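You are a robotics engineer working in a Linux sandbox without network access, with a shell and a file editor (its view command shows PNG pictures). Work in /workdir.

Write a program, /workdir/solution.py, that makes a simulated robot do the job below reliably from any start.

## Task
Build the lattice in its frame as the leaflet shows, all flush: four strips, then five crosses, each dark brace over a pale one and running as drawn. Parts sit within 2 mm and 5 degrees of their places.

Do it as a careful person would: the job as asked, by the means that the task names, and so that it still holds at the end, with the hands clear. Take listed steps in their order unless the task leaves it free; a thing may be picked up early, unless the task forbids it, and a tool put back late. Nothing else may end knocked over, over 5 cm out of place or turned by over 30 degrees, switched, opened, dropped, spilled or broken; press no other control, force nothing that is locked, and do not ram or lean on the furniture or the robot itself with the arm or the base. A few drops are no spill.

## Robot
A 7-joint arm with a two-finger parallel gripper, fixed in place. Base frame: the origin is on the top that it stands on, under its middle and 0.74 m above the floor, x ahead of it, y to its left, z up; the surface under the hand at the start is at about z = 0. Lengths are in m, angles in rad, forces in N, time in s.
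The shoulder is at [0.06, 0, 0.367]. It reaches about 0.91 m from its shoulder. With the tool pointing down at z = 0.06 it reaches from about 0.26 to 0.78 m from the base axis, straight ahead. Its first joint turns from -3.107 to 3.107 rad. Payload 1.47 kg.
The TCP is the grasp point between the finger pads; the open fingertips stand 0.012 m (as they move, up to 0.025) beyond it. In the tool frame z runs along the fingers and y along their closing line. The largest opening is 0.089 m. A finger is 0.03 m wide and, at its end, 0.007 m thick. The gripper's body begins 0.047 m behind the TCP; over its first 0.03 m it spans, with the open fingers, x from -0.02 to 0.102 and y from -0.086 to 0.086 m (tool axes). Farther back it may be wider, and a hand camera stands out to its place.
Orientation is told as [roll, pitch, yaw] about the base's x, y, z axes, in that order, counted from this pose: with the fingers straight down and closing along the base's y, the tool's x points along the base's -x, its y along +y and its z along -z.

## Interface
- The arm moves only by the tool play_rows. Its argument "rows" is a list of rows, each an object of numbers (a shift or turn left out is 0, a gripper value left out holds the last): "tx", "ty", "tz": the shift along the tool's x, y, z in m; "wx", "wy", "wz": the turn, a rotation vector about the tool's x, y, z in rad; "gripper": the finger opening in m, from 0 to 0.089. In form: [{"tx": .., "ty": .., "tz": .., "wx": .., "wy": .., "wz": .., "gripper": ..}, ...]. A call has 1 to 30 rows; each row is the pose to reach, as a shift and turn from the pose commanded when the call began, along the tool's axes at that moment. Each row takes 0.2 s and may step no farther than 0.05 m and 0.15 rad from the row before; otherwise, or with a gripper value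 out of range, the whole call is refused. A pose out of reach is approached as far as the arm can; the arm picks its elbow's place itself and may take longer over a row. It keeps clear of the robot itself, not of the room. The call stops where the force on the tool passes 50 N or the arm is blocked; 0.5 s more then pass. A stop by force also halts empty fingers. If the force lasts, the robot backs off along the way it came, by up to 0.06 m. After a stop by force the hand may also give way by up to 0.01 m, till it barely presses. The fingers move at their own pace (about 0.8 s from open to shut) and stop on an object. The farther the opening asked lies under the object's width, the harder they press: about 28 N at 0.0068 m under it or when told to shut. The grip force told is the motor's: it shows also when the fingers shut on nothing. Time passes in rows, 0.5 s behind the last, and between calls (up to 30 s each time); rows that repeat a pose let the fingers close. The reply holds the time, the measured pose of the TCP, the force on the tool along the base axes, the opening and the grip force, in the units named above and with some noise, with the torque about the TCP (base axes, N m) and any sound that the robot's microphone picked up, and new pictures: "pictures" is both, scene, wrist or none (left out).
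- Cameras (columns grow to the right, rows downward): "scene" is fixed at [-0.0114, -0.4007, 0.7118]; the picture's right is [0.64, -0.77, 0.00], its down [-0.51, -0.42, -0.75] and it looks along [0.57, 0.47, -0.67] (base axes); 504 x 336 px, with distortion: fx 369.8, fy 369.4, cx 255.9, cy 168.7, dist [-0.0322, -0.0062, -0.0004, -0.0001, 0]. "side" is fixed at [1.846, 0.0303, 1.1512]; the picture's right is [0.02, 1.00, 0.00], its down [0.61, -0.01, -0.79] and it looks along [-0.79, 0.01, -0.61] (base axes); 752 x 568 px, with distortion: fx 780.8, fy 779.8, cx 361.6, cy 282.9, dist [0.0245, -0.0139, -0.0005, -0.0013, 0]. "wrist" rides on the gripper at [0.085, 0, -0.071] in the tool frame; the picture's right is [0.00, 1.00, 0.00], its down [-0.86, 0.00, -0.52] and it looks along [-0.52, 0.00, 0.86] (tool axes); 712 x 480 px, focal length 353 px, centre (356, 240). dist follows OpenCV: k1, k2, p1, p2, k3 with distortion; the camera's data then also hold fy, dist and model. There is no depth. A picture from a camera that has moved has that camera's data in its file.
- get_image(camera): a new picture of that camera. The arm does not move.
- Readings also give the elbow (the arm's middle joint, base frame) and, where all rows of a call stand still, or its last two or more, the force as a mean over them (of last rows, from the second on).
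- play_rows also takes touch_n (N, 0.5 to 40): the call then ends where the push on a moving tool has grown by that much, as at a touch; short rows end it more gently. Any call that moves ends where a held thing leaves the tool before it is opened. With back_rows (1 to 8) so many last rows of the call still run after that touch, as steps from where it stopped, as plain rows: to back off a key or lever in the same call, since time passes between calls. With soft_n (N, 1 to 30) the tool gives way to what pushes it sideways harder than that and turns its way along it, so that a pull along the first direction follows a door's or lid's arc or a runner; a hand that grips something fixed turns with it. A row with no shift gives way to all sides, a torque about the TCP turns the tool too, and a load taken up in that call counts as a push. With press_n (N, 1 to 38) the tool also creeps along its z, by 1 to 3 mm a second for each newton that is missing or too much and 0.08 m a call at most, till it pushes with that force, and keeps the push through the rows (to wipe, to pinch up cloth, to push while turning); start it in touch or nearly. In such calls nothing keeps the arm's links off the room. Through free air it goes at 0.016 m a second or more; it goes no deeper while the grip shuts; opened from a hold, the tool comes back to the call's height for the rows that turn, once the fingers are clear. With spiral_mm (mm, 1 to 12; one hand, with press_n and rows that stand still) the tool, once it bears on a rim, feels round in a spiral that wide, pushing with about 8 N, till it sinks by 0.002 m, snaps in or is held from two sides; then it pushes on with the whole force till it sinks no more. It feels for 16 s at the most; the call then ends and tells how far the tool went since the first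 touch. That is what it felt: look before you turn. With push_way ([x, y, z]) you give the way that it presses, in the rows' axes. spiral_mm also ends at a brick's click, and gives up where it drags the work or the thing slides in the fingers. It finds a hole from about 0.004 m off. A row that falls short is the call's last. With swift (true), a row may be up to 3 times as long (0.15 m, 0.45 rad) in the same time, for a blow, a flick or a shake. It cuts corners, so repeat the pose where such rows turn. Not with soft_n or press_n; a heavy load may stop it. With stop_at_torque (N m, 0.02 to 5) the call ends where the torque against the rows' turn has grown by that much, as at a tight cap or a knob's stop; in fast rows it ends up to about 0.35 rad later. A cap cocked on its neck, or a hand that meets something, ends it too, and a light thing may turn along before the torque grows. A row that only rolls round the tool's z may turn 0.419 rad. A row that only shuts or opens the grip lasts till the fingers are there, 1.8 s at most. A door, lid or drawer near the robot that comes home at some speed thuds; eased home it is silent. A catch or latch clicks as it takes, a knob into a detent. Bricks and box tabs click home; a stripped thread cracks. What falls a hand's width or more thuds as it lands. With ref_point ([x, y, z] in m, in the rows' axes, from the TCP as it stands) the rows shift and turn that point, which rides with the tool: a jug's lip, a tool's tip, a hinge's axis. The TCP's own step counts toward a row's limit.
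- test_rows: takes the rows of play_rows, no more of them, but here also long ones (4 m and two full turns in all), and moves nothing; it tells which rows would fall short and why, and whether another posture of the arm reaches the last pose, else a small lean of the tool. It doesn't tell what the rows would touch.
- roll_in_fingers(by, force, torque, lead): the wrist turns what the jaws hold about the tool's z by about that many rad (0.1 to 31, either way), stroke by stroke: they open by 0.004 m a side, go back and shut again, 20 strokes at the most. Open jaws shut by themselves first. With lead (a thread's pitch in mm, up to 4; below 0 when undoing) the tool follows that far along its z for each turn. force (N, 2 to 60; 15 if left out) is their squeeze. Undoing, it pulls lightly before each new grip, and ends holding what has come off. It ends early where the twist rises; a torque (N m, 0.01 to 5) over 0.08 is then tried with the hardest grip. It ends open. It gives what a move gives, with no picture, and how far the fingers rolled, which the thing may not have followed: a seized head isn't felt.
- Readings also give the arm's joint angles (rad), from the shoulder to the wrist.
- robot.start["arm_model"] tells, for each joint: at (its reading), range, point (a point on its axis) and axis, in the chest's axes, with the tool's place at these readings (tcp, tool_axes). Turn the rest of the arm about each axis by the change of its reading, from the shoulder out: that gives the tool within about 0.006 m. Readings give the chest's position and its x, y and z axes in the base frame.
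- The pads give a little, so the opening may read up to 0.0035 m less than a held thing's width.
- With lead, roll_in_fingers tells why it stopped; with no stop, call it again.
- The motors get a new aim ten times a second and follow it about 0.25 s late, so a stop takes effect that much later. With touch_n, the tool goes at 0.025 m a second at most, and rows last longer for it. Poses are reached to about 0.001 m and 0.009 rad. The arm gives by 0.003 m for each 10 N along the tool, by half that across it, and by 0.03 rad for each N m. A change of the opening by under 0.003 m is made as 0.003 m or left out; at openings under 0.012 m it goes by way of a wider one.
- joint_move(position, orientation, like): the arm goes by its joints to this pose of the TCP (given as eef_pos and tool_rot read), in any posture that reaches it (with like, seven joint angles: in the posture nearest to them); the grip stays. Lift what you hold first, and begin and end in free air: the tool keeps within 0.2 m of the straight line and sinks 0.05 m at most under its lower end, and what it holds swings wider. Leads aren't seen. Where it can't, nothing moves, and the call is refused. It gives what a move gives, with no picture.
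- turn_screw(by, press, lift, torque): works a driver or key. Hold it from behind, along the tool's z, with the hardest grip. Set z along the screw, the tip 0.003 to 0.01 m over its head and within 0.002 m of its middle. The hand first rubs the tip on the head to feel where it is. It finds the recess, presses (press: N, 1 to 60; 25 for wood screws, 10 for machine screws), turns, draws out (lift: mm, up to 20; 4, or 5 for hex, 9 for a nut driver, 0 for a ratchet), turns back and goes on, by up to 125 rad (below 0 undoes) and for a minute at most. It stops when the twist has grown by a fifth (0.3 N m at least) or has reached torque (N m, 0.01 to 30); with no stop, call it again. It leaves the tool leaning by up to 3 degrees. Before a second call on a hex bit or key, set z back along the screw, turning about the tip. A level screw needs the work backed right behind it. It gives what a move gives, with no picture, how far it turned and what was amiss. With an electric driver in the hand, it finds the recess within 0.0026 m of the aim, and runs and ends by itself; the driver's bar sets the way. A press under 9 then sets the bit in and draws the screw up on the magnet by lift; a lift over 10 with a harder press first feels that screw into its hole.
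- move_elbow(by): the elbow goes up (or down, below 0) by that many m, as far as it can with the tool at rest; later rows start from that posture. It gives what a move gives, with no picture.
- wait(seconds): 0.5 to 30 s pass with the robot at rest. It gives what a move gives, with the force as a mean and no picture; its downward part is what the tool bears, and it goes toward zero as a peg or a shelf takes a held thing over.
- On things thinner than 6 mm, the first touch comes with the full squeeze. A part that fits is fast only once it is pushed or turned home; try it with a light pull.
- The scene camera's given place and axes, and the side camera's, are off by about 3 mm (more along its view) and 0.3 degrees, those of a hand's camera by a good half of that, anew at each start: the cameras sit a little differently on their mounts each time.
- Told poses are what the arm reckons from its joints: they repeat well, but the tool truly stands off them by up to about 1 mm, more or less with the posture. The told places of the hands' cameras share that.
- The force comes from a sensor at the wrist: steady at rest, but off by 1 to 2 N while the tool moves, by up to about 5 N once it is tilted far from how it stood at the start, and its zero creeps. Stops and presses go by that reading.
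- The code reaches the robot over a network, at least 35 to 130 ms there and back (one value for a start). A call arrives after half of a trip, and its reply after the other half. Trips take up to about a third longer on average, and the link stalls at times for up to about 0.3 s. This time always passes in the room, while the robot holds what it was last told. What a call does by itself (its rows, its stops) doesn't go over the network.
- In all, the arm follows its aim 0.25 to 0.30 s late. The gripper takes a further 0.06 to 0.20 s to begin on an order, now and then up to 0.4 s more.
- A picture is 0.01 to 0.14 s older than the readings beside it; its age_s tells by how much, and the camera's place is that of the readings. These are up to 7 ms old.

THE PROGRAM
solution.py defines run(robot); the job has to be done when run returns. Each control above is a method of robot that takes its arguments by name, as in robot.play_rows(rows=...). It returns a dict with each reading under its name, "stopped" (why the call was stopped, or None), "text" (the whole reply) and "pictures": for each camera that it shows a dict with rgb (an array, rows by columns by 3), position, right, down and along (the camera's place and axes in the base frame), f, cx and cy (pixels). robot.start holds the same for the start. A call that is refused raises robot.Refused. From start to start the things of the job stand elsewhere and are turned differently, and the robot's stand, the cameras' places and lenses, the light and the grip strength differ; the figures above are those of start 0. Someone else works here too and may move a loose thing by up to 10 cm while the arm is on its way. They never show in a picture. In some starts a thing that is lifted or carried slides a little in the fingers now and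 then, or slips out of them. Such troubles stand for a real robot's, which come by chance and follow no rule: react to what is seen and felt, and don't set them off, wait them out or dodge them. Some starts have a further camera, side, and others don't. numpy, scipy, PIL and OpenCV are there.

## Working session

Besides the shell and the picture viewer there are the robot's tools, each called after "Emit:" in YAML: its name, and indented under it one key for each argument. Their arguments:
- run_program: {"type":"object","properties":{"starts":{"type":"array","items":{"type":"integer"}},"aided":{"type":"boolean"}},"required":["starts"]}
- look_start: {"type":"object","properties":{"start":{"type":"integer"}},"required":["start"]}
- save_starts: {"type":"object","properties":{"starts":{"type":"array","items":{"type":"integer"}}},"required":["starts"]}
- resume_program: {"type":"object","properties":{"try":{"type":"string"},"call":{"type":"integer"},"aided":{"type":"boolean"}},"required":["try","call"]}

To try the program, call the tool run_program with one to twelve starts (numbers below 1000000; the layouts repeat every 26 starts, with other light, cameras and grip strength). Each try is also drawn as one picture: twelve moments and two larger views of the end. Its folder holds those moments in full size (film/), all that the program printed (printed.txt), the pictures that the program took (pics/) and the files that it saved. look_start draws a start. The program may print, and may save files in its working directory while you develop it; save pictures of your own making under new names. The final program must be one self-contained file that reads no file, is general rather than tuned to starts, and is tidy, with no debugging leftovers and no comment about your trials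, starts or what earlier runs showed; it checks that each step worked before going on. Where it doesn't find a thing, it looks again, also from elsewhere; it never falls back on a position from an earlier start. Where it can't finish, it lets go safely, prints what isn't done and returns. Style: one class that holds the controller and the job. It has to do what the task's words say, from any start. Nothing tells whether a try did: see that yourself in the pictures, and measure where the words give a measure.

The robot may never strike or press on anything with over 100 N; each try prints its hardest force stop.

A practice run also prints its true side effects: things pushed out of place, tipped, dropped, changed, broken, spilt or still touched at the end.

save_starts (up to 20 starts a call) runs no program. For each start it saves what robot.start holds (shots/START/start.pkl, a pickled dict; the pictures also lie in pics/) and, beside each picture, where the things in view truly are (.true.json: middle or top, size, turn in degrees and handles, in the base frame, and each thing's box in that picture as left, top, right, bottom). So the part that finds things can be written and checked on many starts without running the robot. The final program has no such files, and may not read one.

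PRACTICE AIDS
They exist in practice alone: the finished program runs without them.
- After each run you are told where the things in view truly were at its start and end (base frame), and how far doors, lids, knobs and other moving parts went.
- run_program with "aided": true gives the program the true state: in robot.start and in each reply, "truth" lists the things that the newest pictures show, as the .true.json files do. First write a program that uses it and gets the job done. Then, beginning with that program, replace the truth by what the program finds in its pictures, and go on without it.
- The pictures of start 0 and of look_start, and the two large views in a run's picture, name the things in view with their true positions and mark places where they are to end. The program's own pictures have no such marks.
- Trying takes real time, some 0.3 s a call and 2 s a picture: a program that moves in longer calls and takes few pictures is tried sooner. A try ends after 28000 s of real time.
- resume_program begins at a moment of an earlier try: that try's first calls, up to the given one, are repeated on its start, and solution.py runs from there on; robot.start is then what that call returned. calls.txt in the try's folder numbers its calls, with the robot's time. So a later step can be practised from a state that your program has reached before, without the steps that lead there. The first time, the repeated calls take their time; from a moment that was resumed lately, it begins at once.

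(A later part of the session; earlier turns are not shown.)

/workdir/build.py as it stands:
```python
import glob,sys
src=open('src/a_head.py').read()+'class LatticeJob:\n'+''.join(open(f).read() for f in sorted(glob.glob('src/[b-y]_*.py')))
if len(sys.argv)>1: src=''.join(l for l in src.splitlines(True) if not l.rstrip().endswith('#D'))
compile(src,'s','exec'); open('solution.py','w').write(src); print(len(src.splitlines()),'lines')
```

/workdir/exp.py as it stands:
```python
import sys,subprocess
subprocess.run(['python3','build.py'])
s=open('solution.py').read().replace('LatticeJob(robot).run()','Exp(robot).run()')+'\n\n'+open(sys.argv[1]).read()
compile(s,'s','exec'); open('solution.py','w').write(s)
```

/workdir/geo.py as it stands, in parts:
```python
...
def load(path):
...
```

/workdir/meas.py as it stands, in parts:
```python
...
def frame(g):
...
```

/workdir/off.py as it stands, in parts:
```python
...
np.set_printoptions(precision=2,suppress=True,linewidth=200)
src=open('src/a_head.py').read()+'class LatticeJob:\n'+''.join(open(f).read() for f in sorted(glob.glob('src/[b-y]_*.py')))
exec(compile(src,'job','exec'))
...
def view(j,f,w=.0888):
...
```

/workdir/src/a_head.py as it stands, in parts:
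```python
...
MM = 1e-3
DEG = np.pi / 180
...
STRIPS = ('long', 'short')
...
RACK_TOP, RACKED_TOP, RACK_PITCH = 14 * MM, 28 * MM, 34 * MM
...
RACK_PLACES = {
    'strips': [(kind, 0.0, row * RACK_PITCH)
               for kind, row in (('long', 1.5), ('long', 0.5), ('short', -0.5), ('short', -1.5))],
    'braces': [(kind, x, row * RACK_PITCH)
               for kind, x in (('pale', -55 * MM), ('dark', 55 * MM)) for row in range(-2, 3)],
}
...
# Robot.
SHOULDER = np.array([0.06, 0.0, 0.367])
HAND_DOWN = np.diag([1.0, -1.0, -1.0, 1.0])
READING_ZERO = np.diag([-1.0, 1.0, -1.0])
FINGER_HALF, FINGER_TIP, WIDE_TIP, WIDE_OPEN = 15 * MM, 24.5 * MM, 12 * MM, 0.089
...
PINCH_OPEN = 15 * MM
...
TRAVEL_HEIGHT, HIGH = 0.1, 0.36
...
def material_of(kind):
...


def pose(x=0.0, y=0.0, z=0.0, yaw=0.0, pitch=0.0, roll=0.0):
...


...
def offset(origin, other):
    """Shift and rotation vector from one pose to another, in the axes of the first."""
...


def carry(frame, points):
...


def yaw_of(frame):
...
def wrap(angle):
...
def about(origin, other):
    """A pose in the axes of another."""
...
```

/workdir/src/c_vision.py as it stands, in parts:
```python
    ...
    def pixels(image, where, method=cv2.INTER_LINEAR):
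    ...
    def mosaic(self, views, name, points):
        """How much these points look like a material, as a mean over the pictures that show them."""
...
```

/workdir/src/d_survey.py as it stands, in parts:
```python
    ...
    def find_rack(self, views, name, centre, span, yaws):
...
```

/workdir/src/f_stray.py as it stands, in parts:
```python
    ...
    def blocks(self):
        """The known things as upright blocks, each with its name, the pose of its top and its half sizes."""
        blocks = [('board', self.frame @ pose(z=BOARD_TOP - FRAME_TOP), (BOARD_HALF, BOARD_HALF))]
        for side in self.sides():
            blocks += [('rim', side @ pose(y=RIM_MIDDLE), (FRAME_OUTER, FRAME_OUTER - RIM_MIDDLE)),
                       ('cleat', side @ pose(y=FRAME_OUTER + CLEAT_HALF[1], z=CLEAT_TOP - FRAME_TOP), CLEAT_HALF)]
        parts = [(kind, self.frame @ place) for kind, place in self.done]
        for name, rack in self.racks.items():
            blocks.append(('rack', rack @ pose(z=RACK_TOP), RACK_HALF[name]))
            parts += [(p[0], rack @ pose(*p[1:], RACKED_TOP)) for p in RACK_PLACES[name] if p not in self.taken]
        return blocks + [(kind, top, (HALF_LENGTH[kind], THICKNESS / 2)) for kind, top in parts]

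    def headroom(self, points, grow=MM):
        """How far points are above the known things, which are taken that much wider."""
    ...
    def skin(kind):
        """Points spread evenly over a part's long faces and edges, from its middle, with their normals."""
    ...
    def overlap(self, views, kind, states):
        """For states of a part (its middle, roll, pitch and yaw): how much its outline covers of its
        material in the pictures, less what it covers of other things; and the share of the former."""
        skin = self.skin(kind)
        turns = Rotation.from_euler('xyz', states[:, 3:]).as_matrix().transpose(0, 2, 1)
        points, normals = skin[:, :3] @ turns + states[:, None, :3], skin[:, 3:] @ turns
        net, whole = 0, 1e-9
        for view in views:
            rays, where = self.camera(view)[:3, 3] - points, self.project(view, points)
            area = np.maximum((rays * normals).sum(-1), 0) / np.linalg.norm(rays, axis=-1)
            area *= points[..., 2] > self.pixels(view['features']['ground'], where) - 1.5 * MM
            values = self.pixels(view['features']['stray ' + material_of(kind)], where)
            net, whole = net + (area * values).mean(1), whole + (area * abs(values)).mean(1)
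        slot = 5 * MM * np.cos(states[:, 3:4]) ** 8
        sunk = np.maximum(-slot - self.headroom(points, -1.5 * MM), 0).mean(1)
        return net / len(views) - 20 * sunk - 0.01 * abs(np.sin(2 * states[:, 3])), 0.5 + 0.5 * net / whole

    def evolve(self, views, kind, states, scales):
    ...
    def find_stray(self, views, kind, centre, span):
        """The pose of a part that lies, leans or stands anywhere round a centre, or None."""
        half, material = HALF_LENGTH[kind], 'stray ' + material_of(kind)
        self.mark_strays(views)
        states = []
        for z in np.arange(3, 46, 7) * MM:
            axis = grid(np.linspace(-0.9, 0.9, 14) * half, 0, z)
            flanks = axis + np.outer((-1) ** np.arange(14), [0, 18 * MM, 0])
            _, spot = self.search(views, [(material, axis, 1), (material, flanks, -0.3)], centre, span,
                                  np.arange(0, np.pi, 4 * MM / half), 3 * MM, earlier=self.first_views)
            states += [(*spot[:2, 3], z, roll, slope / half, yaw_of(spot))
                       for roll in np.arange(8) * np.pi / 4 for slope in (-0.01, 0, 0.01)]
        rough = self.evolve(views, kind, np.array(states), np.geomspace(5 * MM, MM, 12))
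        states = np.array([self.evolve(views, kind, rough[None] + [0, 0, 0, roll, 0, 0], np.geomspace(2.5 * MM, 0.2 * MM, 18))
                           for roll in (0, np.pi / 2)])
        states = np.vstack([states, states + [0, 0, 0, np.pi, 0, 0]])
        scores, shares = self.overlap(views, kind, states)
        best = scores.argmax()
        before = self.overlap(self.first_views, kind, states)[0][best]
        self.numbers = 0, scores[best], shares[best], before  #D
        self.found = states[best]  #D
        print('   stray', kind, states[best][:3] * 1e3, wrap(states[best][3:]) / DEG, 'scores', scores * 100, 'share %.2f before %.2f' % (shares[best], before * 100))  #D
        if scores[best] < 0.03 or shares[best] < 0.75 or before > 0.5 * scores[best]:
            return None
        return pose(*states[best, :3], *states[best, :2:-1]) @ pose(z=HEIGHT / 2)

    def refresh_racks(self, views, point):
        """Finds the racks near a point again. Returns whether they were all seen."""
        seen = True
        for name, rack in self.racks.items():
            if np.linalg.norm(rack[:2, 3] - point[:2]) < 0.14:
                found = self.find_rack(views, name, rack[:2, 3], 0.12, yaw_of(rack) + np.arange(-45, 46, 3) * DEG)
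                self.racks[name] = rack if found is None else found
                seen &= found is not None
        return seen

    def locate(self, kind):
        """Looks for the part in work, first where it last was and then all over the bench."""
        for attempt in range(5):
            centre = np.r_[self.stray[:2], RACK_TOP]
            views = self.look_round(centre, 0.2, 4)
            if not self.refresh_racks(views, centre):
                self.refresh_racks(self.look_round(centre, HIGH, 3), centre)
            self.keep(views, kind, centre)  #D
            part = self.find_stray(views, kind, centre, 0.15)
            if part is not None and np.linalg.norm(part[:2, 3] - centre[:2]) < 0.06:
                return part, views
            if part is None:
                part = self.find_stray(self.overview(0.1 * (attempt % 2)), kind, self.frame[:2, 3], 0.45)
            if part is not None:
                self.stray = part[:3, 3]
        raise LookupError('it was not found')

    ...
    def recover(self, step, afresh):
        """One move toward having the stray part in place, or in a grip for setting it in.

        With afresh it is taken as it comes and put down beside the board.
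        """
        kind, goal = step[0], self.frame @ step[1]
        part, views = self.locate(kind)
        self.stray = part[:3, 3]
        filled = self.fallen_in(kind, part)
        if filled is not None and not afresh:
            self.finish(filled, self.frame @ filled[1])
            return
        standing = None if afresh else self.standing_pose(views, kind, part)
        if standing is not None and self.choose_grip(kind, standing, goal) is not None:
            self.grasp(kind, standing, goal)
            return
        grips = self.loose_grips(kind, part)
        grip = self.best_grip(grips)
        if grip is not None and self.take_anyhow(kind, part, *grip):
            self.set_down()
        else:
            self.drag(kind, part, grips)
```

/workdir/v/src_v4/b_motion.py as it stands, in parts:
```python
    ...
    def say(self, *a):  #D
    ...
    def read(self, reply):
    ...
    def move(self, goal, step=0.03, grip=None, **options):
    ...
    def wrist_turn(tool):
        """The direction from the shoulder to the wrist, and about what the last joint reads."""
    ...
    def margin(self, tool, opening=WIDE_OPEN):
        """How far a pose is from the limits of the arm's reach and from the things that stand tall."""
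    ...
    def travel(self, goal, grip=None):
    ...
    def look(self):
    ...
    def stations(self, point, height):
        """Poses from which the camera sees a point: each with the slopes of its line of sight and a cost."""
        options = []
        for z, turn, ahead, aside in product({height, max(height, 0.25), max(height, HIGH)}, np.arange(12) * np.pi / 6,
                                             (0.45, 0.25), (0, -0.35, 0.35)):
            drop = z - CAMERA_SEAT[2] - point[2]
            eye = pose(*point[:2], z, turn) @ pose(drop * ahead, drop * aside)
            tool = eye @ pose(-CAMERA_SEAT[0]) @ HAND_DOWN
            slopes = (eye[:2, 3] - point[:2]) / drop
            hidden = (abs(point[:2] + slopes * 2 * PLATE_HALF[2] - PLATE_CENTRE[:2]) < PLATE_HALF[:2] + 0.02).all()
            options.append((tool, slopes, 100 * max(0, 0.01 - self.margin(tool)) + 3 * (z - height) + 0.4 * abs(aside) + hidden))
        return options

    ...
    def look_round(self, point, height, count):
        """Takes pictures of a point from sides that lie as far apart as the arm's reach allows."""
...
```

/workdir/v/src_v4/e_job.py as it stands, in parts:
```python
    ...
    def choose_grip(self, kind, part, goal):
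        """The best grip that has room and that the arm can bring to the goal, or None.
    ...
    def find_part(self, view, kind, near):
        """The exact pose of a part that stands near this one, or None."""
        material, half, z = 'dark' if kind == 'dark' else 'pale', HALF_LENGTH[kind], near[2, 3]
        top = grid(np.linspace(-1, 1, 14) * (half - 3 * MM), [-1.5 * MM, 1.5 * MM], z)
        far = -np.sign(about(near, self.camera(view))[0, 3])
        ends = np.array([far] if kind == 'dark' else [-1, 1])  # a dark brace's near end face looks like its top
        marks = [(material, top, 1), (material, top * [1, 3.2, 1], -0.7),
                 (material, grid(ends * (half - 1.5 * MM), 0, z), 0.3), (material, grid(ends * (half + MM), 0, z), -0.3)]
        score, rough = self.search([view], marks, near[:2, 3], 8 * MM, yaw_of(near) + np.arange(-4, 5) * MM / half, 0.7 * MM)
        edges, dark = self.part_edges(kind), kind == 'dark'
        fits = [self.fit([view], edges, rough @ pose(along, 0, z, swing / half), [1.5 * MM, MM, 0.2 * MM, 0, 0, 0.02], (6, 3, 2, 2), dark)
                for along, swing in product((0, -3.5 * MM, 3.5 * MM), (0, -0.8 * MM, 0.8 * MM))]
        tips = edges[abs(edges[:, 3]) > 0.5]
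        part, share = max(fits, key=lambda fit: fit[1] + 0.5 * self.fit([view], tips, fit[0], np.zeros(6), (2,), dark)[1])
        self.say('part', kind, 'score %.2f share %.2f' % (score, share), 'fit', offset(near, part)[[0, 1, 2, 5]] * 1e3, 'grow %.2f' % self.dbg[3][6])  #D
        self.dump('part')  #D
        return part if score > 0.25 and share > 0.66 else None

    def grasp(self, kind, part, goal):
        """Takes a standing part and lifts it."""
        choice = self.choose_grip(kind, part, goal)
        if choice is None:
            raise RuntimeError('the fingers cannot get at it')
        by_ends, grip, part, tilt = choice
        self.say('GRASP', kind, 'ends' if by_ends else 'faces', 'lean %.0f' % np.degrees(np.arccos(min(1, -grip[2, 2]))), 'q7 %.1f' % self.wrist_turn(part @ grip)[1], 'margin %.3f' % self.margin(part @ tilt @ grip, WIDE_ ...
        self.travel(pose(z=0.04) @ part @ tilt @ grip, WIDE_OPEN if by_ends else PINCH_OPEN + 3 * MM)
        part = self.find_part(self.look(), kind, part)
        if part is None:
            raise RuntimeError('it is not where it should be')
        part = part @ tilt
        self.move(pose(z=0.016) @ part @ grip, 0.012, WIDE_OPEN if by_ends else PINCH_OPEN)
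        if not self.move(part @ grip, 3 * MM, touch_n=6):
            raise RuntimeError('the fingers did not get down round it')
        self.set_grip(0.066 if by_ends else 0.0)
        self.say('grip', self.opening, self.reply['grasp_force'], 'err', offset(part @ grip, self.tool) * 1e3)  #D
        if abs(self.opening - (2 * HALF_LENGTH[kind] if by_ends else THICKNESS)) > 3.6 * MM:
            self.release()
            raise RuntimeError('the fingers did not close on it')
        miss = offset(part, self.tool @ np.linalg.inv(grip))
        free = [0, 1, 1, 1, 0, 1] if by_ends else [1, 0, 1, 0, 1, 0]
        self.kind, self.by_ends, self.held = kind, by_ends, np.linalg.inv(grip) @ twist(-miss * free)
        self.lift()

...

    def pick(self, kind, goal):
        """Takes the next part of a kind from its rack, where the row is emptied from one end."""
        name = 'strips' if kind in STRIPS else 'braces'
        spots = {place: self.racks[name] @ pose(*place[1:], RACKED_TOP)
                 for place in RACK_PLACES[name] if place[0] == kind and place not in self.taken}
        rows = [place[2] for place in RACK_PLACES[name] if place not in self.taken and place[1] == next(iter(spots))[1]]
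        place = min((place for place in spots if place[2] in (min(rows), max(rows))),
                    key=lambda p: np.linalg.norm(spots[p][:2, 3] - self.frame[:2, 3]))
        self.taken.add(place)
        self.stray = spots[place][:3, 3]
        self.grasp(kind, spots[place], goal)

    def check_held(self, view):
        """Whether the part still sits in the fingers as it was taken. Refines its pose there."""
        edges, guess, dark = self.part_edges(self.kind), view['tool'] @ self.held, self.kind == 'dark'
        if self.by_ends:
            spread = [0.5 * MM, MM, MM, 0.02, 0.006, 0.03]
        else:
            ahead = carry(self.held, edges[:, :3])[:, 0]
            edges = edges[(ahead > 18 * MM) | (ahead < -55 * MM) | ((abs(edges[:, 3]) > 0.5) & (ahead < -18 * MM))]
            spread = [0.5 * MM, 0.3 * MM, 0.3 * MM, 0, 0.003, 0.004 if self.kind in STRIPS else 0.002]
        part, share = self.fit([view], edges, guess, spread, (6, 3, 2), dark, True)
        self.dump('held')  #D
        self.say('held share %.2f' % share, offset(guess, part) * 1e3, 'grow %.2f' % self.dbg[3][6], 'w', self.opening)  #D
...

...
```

View /workdir/v/a.png

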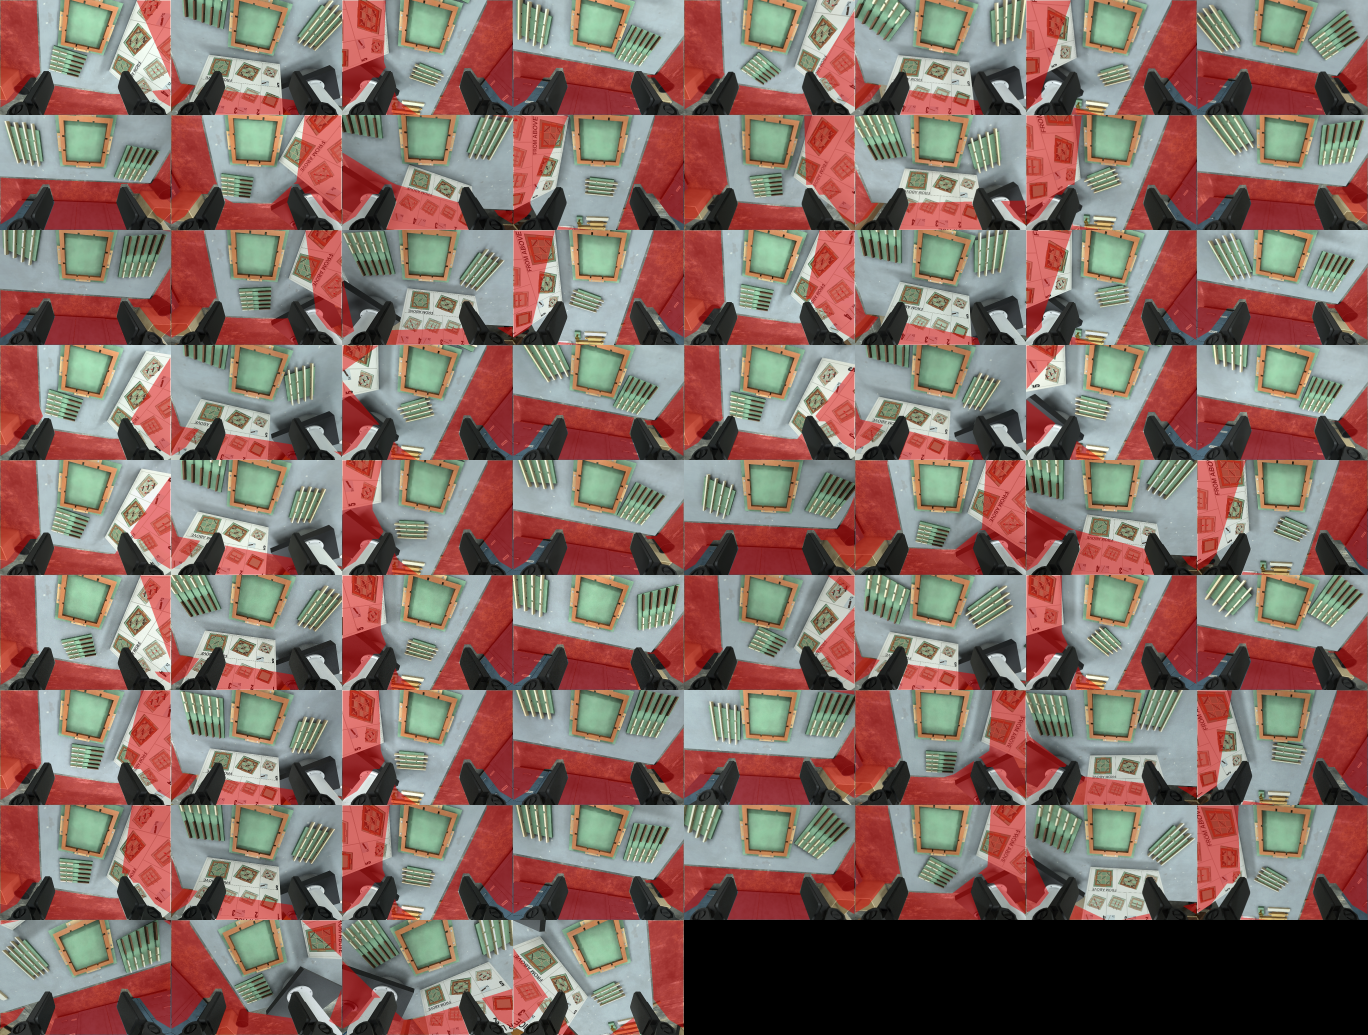

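```bash
cd /workdir; python3 - <<'E'
def sub(f,a,b,n=1):
    s=open(f).read(); assert s.count(a)==n,(f,a,s.count(a)); open(f,'w').write(s.replace(a,b))
f='src/f_stray.py'
sub(f,'''        skin = self.skin(kind)
        turns =''','''        skin, material = self.skin(kind), 'stray ' + material_of(kind)
        turns =''')
sub(f,"values = self.pixels(view['features']['stray ' + material_of(kind)], where)","values = self.pixels(view['features'][material], where)")
sub(f,'''        return net / len(views) - 20 * sunk - 0.01 * abs(np.sin(2 * states[:, 3])), 0.5 + 0.5 * net / whole
''','''        old = np.maximum(self.mosaic(self.first_views, material, points[:, ::9]).mean(1), 0)
        return net / len(views) - 20 * sunk - old - 0.01 * abs(np.sin(2 * states[:, 3])), 0.5 + 0.5 * net / whole
''')
s=open(f).read()
a=s.index("        before = self.overlap(self.first_views"); b=s.index("            return None\n        return pose(*states[best")
s=s[:a]+'''        self.numbers = 0, scores[best], shares[best], 0  #D
        self.found = states[best]  #D
        print('   stray', kind, states[best][:3] * 1e3, wrap(states[best][3:]) / DEG, 'scores', scores * 100, 'share %.2f' % shares[best])  #D
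        if scores[best] < 0.03 or shares[best] < 0.75 or np.linalg.norm(states[best, :2] - SHOULDER[:2]) > REACH:
'''+s[b:]
a=s.index("    def refresh_racks"); b=s.index("    def locate")
s=s[:a]+'''    def refresh_rack(self, name, views):
        """Finds a rack again, in these pictures or else from higher up."""
        rack = self.racks[name]
        near = rack[:2, 3], 0.12, yaw_of(rack) + np.arange(-45, 46, 3) * DEG
        found = self.find_rack(views, name, *near)
        if found is None:
            found = self.find_rack(self.look_round(rack[:3, 3], HIGH, 3), name, *near)
        self.racks[name] = rack if found is None else found

'''+s[b:]
open(f,'w').write(s)
sub(f,'''            if not self.refresh_racks(views, centre):
                self.refresh_racks(self.look_round(centre, HIGH, 3), centre)
''','''            for name, rack in self.racks.items():
                if np.linalg.norm(rack[:2, 3] - centre[:2]) < 0.14:
                    self.refresh_rack(name, views)
''')
sub(f,'''        if standing is not None and self.choose_grip(kind, standing, goal) is not None:
            self.grasp(kind, standing, goal)
            return
''','''        hold = None if standing is None else self.approach(kind, standing, goal)
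        if hold is not None:
            self.grasp(kind, *hold)
            return
''')
sub('src/a_head.py',"SHOULDER = np.array([0.06, 0.0, 0.367])\n","SHOULDER, REACH = np.array([0.06, 0.0, 0.367]), 0.82\n")

f='src/e_job.py'
s=open(f).read()
a=s.index("        return part if score > 0.25"); b=s.index("        self.move(pose(z=0.016) @ part @ grip")
s=s[:a]+'''        in_place = (abs(offset(near, part)[[0, 1, 5]]) < [7 * MM, 4.5 * MM, 2.3 * DEG]).all()
        return part if score > 0.25 and share > 0.66 and in_place else None

    def approach(self, kind, part, goal):
        """Brings the hand over a standing part and looks at it. Returns its exact pose and how to take it, or None."""
        choice = self.choose_grip(kind, part, goal)
        if choice is None:
            return None
        by_ends, grip, part, tilt = choice
        self.say('GRASP', kind, 'ends' if by_ends else 'faces', 'lean %.0f' % np.degrees(np.arccos(min(1, -grip[2, 2]))), 'q7 %.1f' % self.wrist_turn(part @ grip)[1], 'margin %.3f' % self.margin(part @ tilt @ grip, WIDE_OPEN if by_ends else PINCH_OPEN), 'tilt %.0f' % (tilt[2, 1] / DEG))  #D
        self.travel(pose(z=0.04) @ part @ tilt @ grip, WIDE_OPEN if by_ends else PINCH_OPEN + 3 * MM)
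        part = self.find_part(self.look(), kind, part)
        return None if part is None else (part @ tilt, grip, by_ends)

    def grasp(self, kind, part, grip, by_ends):
        """Takes the standing part under the hand and lifts it."""
'''+s[b:]
a=s.index("    def pick(self"); b=s.index("    def check_held")
s=s[:a]+'''    def next_place(self, name, kind):
        """Where in its rack the next part of a kind stands: the rack is emptied from the end nearer to the frame."""
        places = [place for place in RACK_PLACES[name] if place not in self.taken]
        column = next(x for other, x, _ in places if other == kind)
        rows = [y for _, x, y in places if x == column]
        ends = [(kind, column, y) for y in (min(rows), max(rows)) if (kind, column, y) in places]
        return min(ends, key=lambda end: np.linalg.norm(carry(self.racks[name], [*end[1:], 0]) - self.frame[:3, 3]))

    def pick(self, kind, goal):
        """Takes the next part of a kind from its rack. If it is not there, the rack is looked for again."""
        name = 'strips' if kind in STRIPS else 'braces'
        for again in (False, True):
            if again:
                self.refresh_rack(name, self.look_round(self.racks[name][:3, 3], 0.25, 3))
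            place = self.next_place(name, kind)
            spot = self.racks[name] @ pose(*place[1:], RACKED_TOP)
            hold = self.approach(kind, spot, goal)
            if hold is not None:
                break
        self.taken.add(place)
        self.stray = spot[:3, 3]
        if hold is None:
            raise RuntimeError('it cannot be taken from its place in the rack')
        self.racks[name] = self.racks[name] @ pose(y=0.7 * about(spot, hold[0])[1, 3])
        self.grasp(kind, *hold)

'''+s[b:]
open(f,'w').write(s)

f='src/b_motion.py'
sub(f,"(0.45, 0.25), (0, -0.35, 0.35)):","(0.45, 0.25, 0.9), (0, -0.35, 0.35)):")
sub(f,"options.append((tool, slopes, 100 * max(0, 0.01 - self.margin(tool)) + 3 * (z - height) + 0.4 * abs(aside) + hidden))",
"cost = 100 * max(0, 0.01 - self.margin(tool)) + 3 * (z - height) + 0.4 * abs(aside) + (ahead > 0.5) + hidden\n            options.append((tool, slopes, cost))")
E
python3 ob.py 0.15 0.6 1 2>&1 | tail -20
```

```text
167 cases 161 good 161 accepted
long 41 contrast [0. 0. 0.] before max 0.0
short 25 contrast [0. 0. 0.] before max 0.0
pale 46 contrast [0. 0. 0.] before max 0.0
dark 49 contrast [0. 0. 0.] before max 0.0
025_start12/case212.pkl short None True e [nan nan nan] num [0.   0.26 1.   0.  ] [ 0.36 -0.03  0.02] 1
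025_start12/case560.pkl pale None True e [nan nan nan] num [0.   0.23 0.99 0.  ] [0.63 0.29 0.  ] 1
027_start18/case289.pkl pale 0 True e [  67.12 -237.07   16.01] num [0.   0.16 0.95 0.  ] [0.78 0.09 0.03] 1
027_start18/case297.pkl pale None False e [nan nan nan] num [0.   0.04 0.89 0.  ] [0.9  0.22 0.03] 1
027_start2/case292.pkl pale None True e [nan nan nan] num [0.   0.1  0.97 0.  ] [0.79 0.22 0.02] 1
027_start2/case292.pkl pale None True e [nan nan nan] num [0.   0.1  0.97 0.  ] [0.79 0.22 0.02] 1
```

```bash
cd /workdir; cp v/ob.pkl v/ob0.pkl; python3 - <<'E'
def sub(f,a,b,n=1):
    s=open(f).read(); assert s.count(a)==n,(f,a,s.count(a)); open(f,'w').write(s.replace(a,b))
f='src/f_stray.py'
sub(f,'''        slot = 5 * MM * np.cos(states[:, 3:4]) ** 8
        sunk = np.maximum(-slot - self.headroom(points, -1.5 * MM), 0).mean(1)
''','''        slot, heights = 5 * MM * np.cos(states[:, 3:4]) ** 8, self.headroom(points, -1.5 * MM)
        sunk, afloat = np.maximum(-slot - heights, 0).mean(1), np.maximum(heights.min(1) - 4 * MM, 0)
''')
sub(f,'''        return net / len(views) - 20 * sunk - old - 0.01 * abs(np.sin(2 * states[:, 3])), 0.5 + 0.5 * net / whole
''','''        unlikely = 20 * sunk + 10 * afloat + old + 0.01 * abs(np.sin(2 * states[:, 3]))
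        return net / len(views) - unlikely, 0.5 + 0.5 * net / whole
''')
E
python3 ob.py 0.15 0.6 1 2>&1 | tail -20; python3 - <<'E'
import pickle,numpy as np
for f in ('v/ob0.pkl','v/ob.pkl'):
    R=[r for r in pickle.load(open(f,'rb')) if abs(r['e']).max()<4]; E=np.array([r['e'] for r in R]); print(len(R),E.std(0),abs(E).max(0))
E
```

```text
167 cases 162 good 162 accepted
long 41 contrast [0. 0. 0.] before max 0.0
short 25 contrast [0. 0. 0.] before max 0.0
pale 47 contrast [0. 0. 0.] before max 0.0
dark 49 contrast [0. 0. 0.] before max 0.0
025_start12/case212.pkl short None True e [nan nan nan] num [0.   0.26 1.   0.  ] [ 0.36 -0.03  0.02] 1
025_start12/case560.pkl pale None True e [nan nan nan] num [0.   0.23 0.99 0.  ] [0.63 0.29 0.  ] 1
027_start18/case297.pkl pale None False e [nan nan nan] num [0.   0.04 0.88 0.  ] [0.9  0.22 0.03] 1
027_start2/case292.pkl pale None True e [nan nan nan] num [0.   0.11 0.99 0.  ] [0.79 0.22 0.02] 1
027_start2/case292.pkl pale None True e [nan nan nan] num [0.   0.11 0.99 0.  ] [0.79 0.22 0.02] 1
161 [0.93620552 0.86520145 0.76315626] [2.79514029 2.99469614 3.00603532]
162 [0.9307834  0.86080542 0.77639266] [2.79514029 2.99469614 3.0879294 ]
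```

```bash
cd /workdir; python3 exp.py x/shift.py
```

```text
1441 lines
```

Emit:
run_program:
  starts: [23,24,2]
  aided: true

```text
start 23: the program ran to its end; ended at 888 s after 448 calls; force stops 0; side effects: none; picture: runs/028_start23/film.png
truly, at the start (base frame, m): long lattice strip middle [0.333, -0.065, 0.018], turned 135.0 degrees; long lattice strip middle [0.31, -0.089, 0.018], turned 135.0 degrees; short lattice strip middle [0.286, -0.113, 0.018], turned 135.0 degrees; short lattice strip middle [0.262, -0.137, 0.018], turned 135.0 degrees; pale brace middle [0.679, 0.185, 0.018], turned 142.0 degrees; pale brace middle [0.7, 0.211, 0.018], turned 142.0 degrees; pale brace middle [0.721, 0.238, 0.018], turned 142.0 degrees; pale brace middle [0.742, 0.265, 0.018], turned 142.0 degrees; pale brace middle [0.763, 0.292, 0.018], turned 142.0 degrees; dark brace middle [0.593, 0.252, 0.018], turned 142.0 degrees; dark brace middle [0.614, 0.279, 0.018], turned 142.0 degrees; dark brace middle [0.635, 0.306, 0.018], turned 142.0 degrees; dark brace middle [0.656, 0.333, 0.018], turned 142.0 degrees; dark brace middle [0.677, 0.359, 0.018], turned 142.0 degrees; leaflet middle [0.323, 0.317, 0.133], turned 49.0 degrees; strip rack middle [0.298, -0.101, 0.007], turned 45.0 degrees
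truly, at the end (base frame, m): long lattice strip middle [0.47, 0.124, 0.022], turned -135.0 degrees; long lattice strip middle [0.513, 0.081, 0.022], turned -135.0 degrees; short lattice strip middle [0.513, 0.124, 0.022], turned 135.0 degrees; short lattice strip middle [0.47, 0.08, 0.022], turned 135.0 degrees; pale brace middle [0.492, 0.015, 0.022], turned -90.0 degrees; pale brace middle [0.404, 0.102, 0.022], turned -180.0 degrees; pale brace middle [0.491, 0.102, 0.022], turned 180.0 degrees; pale brace middle [0.579, 0.102, 0.022], turned 180.0 degrees; pale brace middle [0.492, 0.19, 0.022], turned 90.0 degrees; dark brace middle [0.492, 0.015, 0.022], turned 180.0 degrees; dark brace middle [0.404, 0.103, 0.022], turned -90.0 degrees; dark brace middle [0.492, 0.102, 0.022], turned -90.0 degrees; dark brace middle [0.579, 0.102, 0.022], turned -90.0 degrees; dark brace middle [0.491, 0.19, 0.022], turned 179.0 degrees; leaflet middle [0.323, 0.317, 0.133], turned 49.0 degrees; strip rack middle [0.298, -0.1, 0.007], turned 45.0 degrees
The lattice is built.

start 24: the program ran to its end; ended at 880 s after 478 calls; force stops 0; side effects: none; picture: runs/028_start24/film.png
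truly, at the start (base frame, m): long lattice strip middle [0.665, -0.162, 0.018], turned -167.0 degrees; long lattice strip middle [0.673, -0.195, 0.018], turned -167.0 degrees; short lattice strip middle [0.681, -0.228, 0.018], turned -167.0 degrees; short lattice strip middle [0.689, -0.262, 0.018], turned -167.0 degrees; pale brace middle [0.386, 0.165, 0.018], turned -162.0 degrees; pale brace middle [0.375, 0.197, 0.018], turned -162.0 degrees; pale brace middle [0.365, 0.23, 0.018], turned -162.0 degrees; pale brace middle [0.355, 0.262, 0.018], turned -162.0 degrees; pale brace middle [0.344, 0.294, 0.018], turned -162.0 degrees; dark brace middle [0.281, 0.131, 0.018], turned -162.0 degrees; dark brace middle [0.271, 0.164, 0.018], turned -162.0 degrees; dark brace middle [0.26, 0.196, 0.018], turned -162.0 degrees; dark brace middle [0.25, 0.228, 0.018], turned -162.0 degrees; dark brace middle [0.239, 0.261, 0.018], turned -162.0 degrees; leaflet middle [0.352, -0.252, 0.133], turned 136.0 degrees; strip rack middle [0.677, -0.212, 0.007], turned 103.0 degrees
truly, at the end (base frame, m): long lattice strip middle [0.477, 0.01, 0.022], turned 135.0 degrees; long lattice strip middle [0.52, 0.054, 0.022], turned 135.0 degrees; short lattice strip middle [0.521, 0.01, 0.022], turned -135.0 degrees; short lattice strip middle [0.477, 0.054, 0.022], turned -135.0 degrees; pale brace middle [0.587, 0.032, 0.022], turned 180.0 degrees; pale brace middle [0.499, -0.056, 0.022], turned 90.0 degrees; pale brace middle [0.499, 0.032, 0.022], turned -90.0 degrees; pale brace middle [0.498, 0.12, 0.022], turned -90.0 degrees; pale brace middle [0.411, 0.032, 0.022], turned 180.0 degrees; dark brace middle [0.586, 0.032, 0.022], turned -90.0 degrees; dark brace middle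 [0.499, -0.056, 0.022], turned 179.0 degrees; dark brace middle [0.499, 0.032, 0.022], turned 179.0 degrees; dark brace middle [0.498, 0.12, 0.022], turned 180.0 degrees; dark brace middle [0.411, 0.032, 0.022], turned -90.0 degrees; leaflet middle [0.352, -0.252, 0.133], turned 136.0 degrees; brace rack middle [0.312, 0.213, 0.007], turned 108.0 degrees
Trouble with a dark brace: it slipped out of the fingers.
The lattice is built.

start 2: the program ran to its end; ended at 900 s after 482 calls; force stops 0; side effects: none; picture: runs/028_start2/film.png
truly, at the start (base frame, m): long lattice strip middle [0.369, -0.126, 0.018], turned 122.0 degrees; long lattice strip middle [0.34, -0.144, 0.018], turned 122.0 degrees; short lattice strip middle [0.311, -0.162, 0.018], turned 122.0 degrees; short lattice strip middle [0.282, -0.179, 0.018], turned 122.0 degrees; pale brace middle [0.679, 0.134, 0.018], turned 128.0 degrees; pale brace middle [0.706, 0.155, 0.018], turned 128.0 degrees; pale brace middle [0.733, 0.176, 0.018], turned 128.0 degrees; pale brace middle [0.76, 0.197, 0.018], turned 128.0 degrees; pale brace middle [0.786, 0.218, 0.018], turned 128.0 degrees; dark brace middle [0.611, 0.22, 0.018], turned 128.0 degrees; dark brace middle [0.638, 0.241, 0.018], turned 128.0 degrees; dark brace middle [0.665, 0.262, 0.018], turned 128.0 degrees; dark brace middle [0.692, 0.283, 0.018], turned 128.0 degrees; dark brace middle [0.718, 0.304, 0.018], turned 128.0 degrees; strip rack middle [0.326, -0.153, 0.007], turned 32.0 degrees
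truly, at the end (base frame, m): long lattice strip middle [0.47, 0.124, 0.022], turned -135.0 degrees; long lattice strip middle [0.513, 0.081, 0.022], turned -135.0 degrees; short lattice strip middle [0.513, 0.124, 0.022], turned 135.0 degrees; short lattice strip middle [0.47, 0.08, 0.022], turned 135.0 degrees; pale brace middle [0.491, 0.015, 0.022], turned -89.0 degrees; pale brace middle [0.404, 0.103, 0.022], turned -180.0 degrees; pale brace middle [0.492, 0.102, 0.022], turned 0.0 degrees; pale brace middle [0.579, 0.103, 0.022], turned 0.0 degrees; pale brace middle [0.492, 0.19, 0.022], turned 90.0 degrees; dark brace middle [0.491, 0.015, 0.022], turned -180.0 degrees; dark brace middle [0.404, 0.103, 0.022], turned -91.0 degrees; dark brace middle [0.491, 0.103, 0.022], turned -90.0 degrees; dark brace middle [0.58, 0.102, 0.022], turned 90.0 degrees; dark brace middle [0.492, 0.19, 0.022], turned -180.0 degrees; brace rack middle [0.699, 0.219, 0.007], turned 38.0 degrees; leaflet middle [0.3, 0.317, 0.133], turned 49.0 degrees
The lattice is built.
```

```bash
cd /workdir; sed -i 's/^SEED=0/SEED=5/' x/drop.py; python3 exp.py x/drop.py
```

```text
1441 lines
```

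Emit:
run_program:
  starts: [9,10,13,2,21]
  aided: true

```text
start 9: the program ran to its end; ended at 942 s after 503 calls; force stops 0; side effects: none; picture: runs/029_start9/film.png
truly, at the start (base frame, m): long lattice strip middle [0.633, -0.157, 0.018], turned -155.0 degrees; long lattice strip middle [0.648, -0.188, 0.018], turned -155.0 degrees; short lattice strip middle [0.662, -0.219, 0.018], turned -155.0 degrees; short lattice strip middle [0.676, -0.25, 0.018], turned -155.0 degrees; pale brace middle [0.388, 0.208, 0.018], turned -128.0 degrees; pale brace middle [0.361, 0.229, 0.018], turned -128.0 degrees; pale brace middle [0.334, 0.25, 0.018], turned -128.0 degrees; pale brace middle [0.308, 0.271, 0.018], turned -128.0 degrees; pale brace middle [0.281, 0.292, 0.018], turned -128.0 degrees; dark brace middle [0.321, 0.121, 0.018], turned -128.0 degrees; dark brace middle [0.294, 0.142, 0.018], turned -128.0 degrees; dark brace middle [0.267, 0.163, 0.018], turned -128.0 degrees; dark brace middle [0.24, 0.184, 0.018], turned -128.0 degrees; dark brace middle [0.213, 0.205, 0.018], turned -128.0 degrees; leaflet middle [0.36, -0.247, 0.133], turned 132.0 degrees; brace rack middle [0.301, 0.207, 0.007], turned 142.0 degrees
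truly, at the end (base frame, m): long lattice strip middle [0.477, 0.01, 0.022], turned 135.0 degrees; long lattice strip middle [0.521, 0.054, 0.022], turned 135.0 degrees; short lattice strip middle [0.477, 0.054, 0.022], turned -135.0 degrees; short lattice strip middle [0.521, 0.01, 0.022], turned -135.0 degrees; pale brace middle [0.586, 0.032, 0.022], turned 180.0 degrees; pale brace middle [0.499, -0.055, 0.022], turned 90.0 degrees; pale brace middle [0.499, 0.032, 0.022], turned -90.0 degrees; pale brace middle [0.499, 0.12, 0.022], turned -90.0 degrees; pale brace middle [0.411, 0.032, 0.022], turned 0.0 degrees; dark brace middle [0.586, 0.032, 0.022], turned -90.0 degrees; dark brace middle [0.499, -0.056, 0.022], turned 180.0 degrees; dark brace middle [0.499, 0.032, 0.022], turned -180.0 degrees; dark brace middle [0.499, 0.12, 0.022], turned 179.0 degrees; dark brace middle [0.411, 0.032, 0.022], turned -90.0 degrees; leaflet middle [0.36, -0.247, 0.133], turned 132.0 degrees; brace rack middle [0.301, 0.207, 0.007], turned 142.0 degrees
Trouble with a pale brace: practice drop.
Trouble with a dark brace: practice drop.
The lattice is built.

start 10: the program ran to its end; ended at 1884 s after 885 calls; force stops 0; side effects: none; picture: runs/029_start10/film.png
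truly, at the start (base frame, m): long lattice strip middle [0.402, -0.058, 0.018], turned 159.0 degrees; long lattice strip middle [0.39, -0.09, 0.018], turned 159.0 degrees; short lattice strip middle [0.378, -0.122, 0.018], turned 159.0 degrees; short lattice strip middle [0.366, -0.154, 0.018], turned 159.0 degrees; pale brace middle [0.697, 0.181, 0.018], turned 135.0 degrees; pale brace middle [0.721, 0.205, 0.018], turned 135.0 degrees; pale brace middle [0.746, 0.229, 0.018], turned 135.0 degrees; pale brace middle [0.77, 0.253, 0.018], turned 135.0 degrees; pale brace middle [0.794, 0.276, 0.018], turned 135.0 degrees; dark brace middle [0.62, 0.259, 0.018], turned 135.0 degrees; dark brace middle [0.644, 0.283, 0.018], turned 135.0 degrees; dark brace middle [0.669, 0.307, 0.018], turned 135.0 degrees; dark brace middle [0.693, 0.331, 0.018], turned 135.0 degrees; dark brace middle [0.717, 0.355, 0.018], turned 135.0 degrees; strip rack middle [0.384, -0.106, 0.007], turned 69.0 degrees; leaflet middle [0.291, 0.284, 0.133], turned 44.0 degrees
truly, at the end (base frame, m): long lattice strip middle [0.47, 0.124, 0.022], turned -135.0 degrees; long lattice strip middle [0.513, 0.081, 0.022], turned -135.0 degrees; short lattice strip middle [0.513, 0.125, 0.022], turned -45.0 degrees; short lattice strip middle [0.469, 0.081, 0.022], turned 135.0 degrees; pale brace middle [0.491, 0.015, 0.022], turned -90.0 degrees; pale brace middle [0.404, 0.102, 0.022], turned -180.0 degrees; pale brace middle [0.492, 0.103, 0.022], turned -180.0 degrees; pale brace middle [0.579, 0.103, 0.022], turned -180.0 degrees; pale brace middle [0.491, 0.19, 0.022], turned 90.0 degrees; dark brace middle [0.491, 0.015, 0.022], turned -180.0 degrees; dark brace middle [0.404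, 0.102, 0.022], turned -90.0 degrees; dark brace middle [0.492, 0.102, 0.022], turned -90.0 degrees; dark brace middle [0.579, 0.103, 0.022], turned 90.0 degrees; dark brace middle [0.491, 0.19, 0.022], turned 180.0 degrees; strip rack middle [0.384, -0.106, 0.007], turned 69.0 degrees; leaflet middle [0.291, 0.284, 0.133], turned 44.0 degrees
Trouble with a long strip: practice drop.
Trouble with a short strip: practice drop.
Trouble with a pale brace: practice drop.
Trouble with a dark brace: practice drop.
Trouble with a dark brace: practice drop.
The lattice is built.

start 13: the program ran to its end; ended at 1201 s after 606 calls; force stops 0; side effects: none; picture: runs/029_start13/film.png
truly, at the start (base frame, m): long lattice strip middle [0.316, 0.014, 0.018], turned 132.0 degrees; long lattice strip middle [0.291, -0.009, 0.018], turned 132.0 degrees; short lattice strip middle [0.265, -0.032, 0.018], turned 132.0 degrees; short lattice strip middle [0.24, -0.055, 0.018], turned 132.0 degrees; pale brace middle [0.699, 0.121, 0.018], turned 134.0 degrees; pale brace middle [0.724, 0.144, 0.018], turned 134.0 degrees; pale brace middle [0.749, 0.168, 0.018], turned 134.0 degrees; pale brace middle [0.773, 0.191, 0.018], turned 134.0 degrees; pale brace middle [0.798, 0.214, 0.018], turned 134.0 degrees; dark brace middle [0.624, 0.201, 0.018], turned 134.0 degrees; dark brace middle [0.648, 0.224, 0.018], turned 134.0 degrees; dark brace middle [0.673, 0.247, 0.018], turned 134.0 degrees; dark brace middle [0.698, 0.271, 0.018], turned 134.0 degrees; dark brace middle [0.722, 0.294, 0.018], turned 134.0 degrees; leaflet middle [0.337, 0.387, 0.133], turned 44.0 degrees
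truly, at the end (base frame, m): long lattice strip middle [0.47, 0.124, 0.022], turned -135.0 degrees; long lattice strip middle [0.514, 0.08, 0.022], turned -135.0 degrees; short lattice strip middle [0.513, 0.124, 0.022], turned 135.0 degrees; short lattice strip middle [0.47, 0.081, 0.022], turned 135.0 degrees; pale brace middle [0.491, 0.015, 0.022], turned -90.0 degrees; pale brace middle [0.404, 0.103, 0.022], turned 0.0 degrees; pale brace middle [0.492, 0.102, 0.022], turned -180.0 degrees; pale brace middle [0.579, 0.102, 0.022], turned 0.0 degrees; pale brace middle [0.491, 0.19, 0.022], turned 90.0 degrees; dark brace middle [0.491, 0.015, 0.022], turned -180.0 degrees; dark brace middle [0.404, 0.103, 0.022], turned -90.0 degrees; dark brace middle [0.492, 0.102, 0.022], turned 90.0 degrees; dark brace middle [0.579, 0.103, 0.022], turned 90.0 degrees; dark brace middle [0.491, 0.19, 0.022], turned 180.0 degrees; strip rack middle [0.278, -0.021, 0.007], turned 42.0 degrees; brace rack middle [0.711, 0.208, 0.007], turned 43.0 degrees
Trouble with a long strip: practice drop.
Trouble with a short strip: practice drop.
Trouble with a pale brace: practice drop.
Trouble with a dark brace: practice drop.
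Trouble with a dark brace: practice drop.
The lattice is built.

start 2: the program ran to its end; ended at 1741 s after 908 calls; force stops 1, the hardest at 50 N; side effects: none; picture: runs/029_start2/film.png
truly, at the start (base frame, m): long lattice strip middle [0.369, -0.126, 0.018], turned 122.0 degrees; long lattice strip middle [0.34, -0.144, 0.018], turned 122.0 degrees; short lattice strip middle [0.311, -0.162, 0.018], turned 122.0 degrees; short lattice strip middle [0.282, -0.179, 0.018], turned 122.0 degrees; pale brace middle [0.679, 0.134, 0.018], turned 128.0 degrees; pale brace middle [0.706, 0.155, 0.018], turned 128.0 degrees; pale brace middle [0.733, 0.176, 0.018], turned 128.0 degrees; pale brace middle [0.76, 0.197, 0.018], turned 128.0 degrees; pale brace middle [0.786, 0.218, 0.018], turned 128.0 degrees; dark brace middle [0.611, 0.22, 0.018], turned 128.0 degrees; dark brace middle [0.638, 0.241, 0.018], turned 128.0 degrees; dark brace middle [0.665, 0.262, 0.018], turned 128.0 degrees; dark brace middle [0.692, 0.283, 0.018], turned 128.0 degrees; dark brace middle [0.718, 0.304, 0.018], turned 128.0 degrees; strip rack middle [0.326, -0.153, 0.007], turned 32.0 degrees
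truly, at the end (base frame, m): long lattice strip middle [0.47, 0.124, 0.022], turned -135.0 degrees; long lattice strip middle [0.513, 0.081, 0.022], turned -135.0 degrees; short lattice strip middle [0.513, 0.124, 0.022], turned 135.0 degrees; short lattice strip middle [0.47, 0.081, 0.022], turned 135.0 degrees; pale brace middle [0.492, 0.015, 0.022], turned -90.0 degrees; pale brace middle [0.404, 0.103, 0.022], turned -180.0 degrees; pale brace middle [0.492, 0.103, 0.022], turned 180.0 degrees; pale brace middle [0.579, 0.103, 0.022], turned 0.0 degrees; pale brace middle [0.492, 0.19, 0.022], turned 90.0 degrees; dark brace middle [0.492, 0.015, 0.022], turned 180.0 degrees; dark brace middle [0.404, 0.103, 0.022], turned -90.0 degrees; dark brace middle [0.492, 0.103, 0.022], turned -90.0 degrees; dark brace middle [0.579, 0.103, 0.022], turned -90.0 degrees; dark brace middle [0.492, 0.19, 0.022], turned 180.0 degrees; brace rack middle [0.701, 0.221, 0.007], turned 38.0 degrees; leaflet middle [0.3, 0.317, 0.133], turned 49.0 degrees
Trouble with a short strip: practice drop.
Trouble with a pale brace: practice drop.
Trouble with a pale brace: practice drop.
Trouble with a dark brace: practice drop.
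Trouble with a dark brace: practice drop.
Trouble with a dark brace: practice drop.
The lattice is built.

start 21: the program ran to its end; ended at 1288 s after 661 calls; force stops 0; side effects: none; picture: runs/029_start21/film.png
truly, at the start (base frame, m): long lattice strip middle [0.672, -0.11, 0.018], turned -115.0 degrees; long lattice strip middle [0.703, -0.125, 0.018], turned -115.0 degrees; short lattice strip middle [0.734, -0.139, 0.018], turned -115.0 degrees; short lattice strip middle [0.765, -0.153, 0.018], turned -115.0 degrees; pale brace middle [0.375, 0.235, 0.018], turned -130.0 degrees; pale brace middle [0.35, 0.257, 0.018], turned -130.0 degrees; pale brace middle [0.324, 0.279, 0.018], turned -130.0 degrees; pale brace middle [0.298, 0.301, 0.018], turned -130.0 degrees; pale brace middle [0.272, 0.323, 0.018], turned -130.0 degrees; dark brace middle [0.304, 0.152, 0.018], turned -130.0 degrees; dark brace middle [0.278, 0.174, 0.018], turned -130.0 degrees; dark brace middle [0.252, 0.196, 0.018], turned -130.0 degrees; dark brace middle [0.226, 0.218, 0.018], turned -130.0 degrees; dark brace middle [0.201, 0.24, 0.018], turned -130.0 degrees; leaflet middle [0.396, -0.239, 0.133], turned 139.0 degrees; strip rack middle [0.719, -0.132, 0.007], turned 155.0 degrees
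truly, at the end (base frame, m): long lattice strip middle [0.477, 0.01, 0.022], turned 135.0 degrees; long lattice strip middle [0.52, 0.054, 0.022], turned 135.0 degrees; short lattice strip middle [0.477, 0.054, 0.022], turned 45.0 degrees; short lattice strip middle [0.521, 0.01, 0.022], turned -135.0 degrees; pale brace middle [0.586, 0.032, 0.022], turned -180.0 degrees; pale brace middle [0.499, -0.056, 0.022], turned -90.0 degrees; pale brace middle [0.499, 0.032, 0.022], turned -90.0 degrees; pale brace middle [0.499, 0.12, 0.022], turned -89.0 degrees; pale brace middle [0.411, 0.032, 0.022], turned -180.0 degrees; dark brace middle [0.586, 0.032, 0.022], turned -90.0 degrees; dark brace middle [0.499, -0.056, 0.022], turned 180.0 degrees; dark brace middle [0.499, 0.032, 0.022], turned 180.0 degrees; dark brace middle [0.499, 0.12, 0.022], turned 180.0 degrees; dark brace middle [0.411, 0.032, 0.022], turned -90.0 degrees; leaflet middle [0.396, -0.239, 0.133], turned 139.0 degrees; strip rack middle [0.719, -0.132, 0.007], turned 155.0 degrees
Trouble with a long strip: practice drop.
Trouble with a short strip: practice drop.
Trouble with a short strip: practice drop.
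Trouble with a pale brace: practice drop.
Trouble with a dark brace: practice drop.
Trouble with a dark brace: practice drop.
The lattice is built.
```

```bash
cd /workdir; grep -n "stop " runs/029_start2/log.txt | grep -v "changed by as much\|out of reach" | cut -c1-200; n=$(grep -n "stop " runs/029_start2/log.txt | grep -v "changed by as much\|out of reach" | head -1 | cut -d: -f1); sed -n "$((n-14)),$((n+8))p" runs/029_start2/log.txt | cut -c1-190; grep -c UNTANGLE runs/029*/log.txt
```

```text
278:[484 921s] stop stopped in row 13: the force on the tool passed its limit at [-0.5  2.3  3.2] [576.5 222.1  43.2] []
[459 871s] part dark score 1.30 share 0.93 fit [ 0.19  0.05 -0.18 -2.9 ] grow 0.29
[462 876s] grip 0.006 24.2 err [-0.2   0.22 -0.08  0.    0.    0.16]
[465 881s] stop None [ 0.7 -0.4  0. ] [639.3 240.3 100.1] ['out of reach, approached as far as the arm can']
[465 881s] PRACTICE DROP row 5 of 23
Trouble with a dark brace: practice drop.
[468 887s] stop None [ 0.2  0.2 -0.3] [556.9 193.2 134. ] ['out of reach, approached as far as the arm can']
[471 892s] stop None [ 0.2  0.2 -0.6] [555.6 162.  199.6] ['out of reach, approached as far as the arm can']
[474 898s] stop None [ 0.1  0.1 -0.4] [587.6 192.4 199.4] ['out of reach, approached as far as the arm can']
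[477 902s] stop None [ 0.1  0.3 -0.4] [555.8 223.1 200.5] ['out of reach, approached as far as the arm can']
[479 906s]    truly [589. 202.   9.] 131.0 46 [0.0, 0.018]
   stray dark [590.79 201.69   4.4 ] [ 89.2    2.63 128.95] scores [27.89 27.91 26.45 26.55] share 0.98
[479 906s] DRAG [-60.35  74.65   0.  ] merit 0.47
[480 907s] stop None [-0.1  0.1 -0.3] [485.1 130.8 199.9] ['out of reach, approached as far as the arm can']
[483 918s] stop stopped in row 8: the force on the tool changed by as much a [1.6 0.4 1.6] [589.9 201.5  42.7] []
[484 921s] stop stopped in row 13: the force on the tool passed its limit at [-0.5  2.3  3.2] [576.5 222.1  43.2] []
[488 927s] stop None [0.4 0.  0.1] [538.5 252.8 200.5] ['out of reach, approached as far as the arm can']
[491 932s] stop None [ 0.1  0.1 -0.3] [568.7 282.6 199.7] ['out of reach, approached as far as the arm can']
[494 937s] stop None [ 0.5 -0.1 -0.4] [538.1 313.1 199.9] ['out of reach, approached as far as the arm can']
[496 940s]    truly [586. 203.   9.] 133.0 47 [0.0, 0.018]
   stray dark [587.54 202.36   3.53] [ 90.11   1.37 132.36] scores [26.55 26.55 25.19 25.25] share 0.98
[497 941s] stop None [ 0.6  0.  -0.4] [466.6 220.4 200.1] ['out of reach, approached as far as the arm can']
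[500 944s] stop None [ 0.3  0.2 -0.3] [522.7 145.6 200.1] ['out of reach, approached as far as the arm can']
[503 948s] stop None [ 0.2 -0.2 -0.4] [595.8 240.  199.8] ['out of reach, approached as far as the arm can']
runs/029_start10/log.txt:0
runs/029_start13/log.txt:0
runs/029_start2/log.txt:0
runs/029_start21/log.txt:0
runs/029_start9/log.txt:0
```

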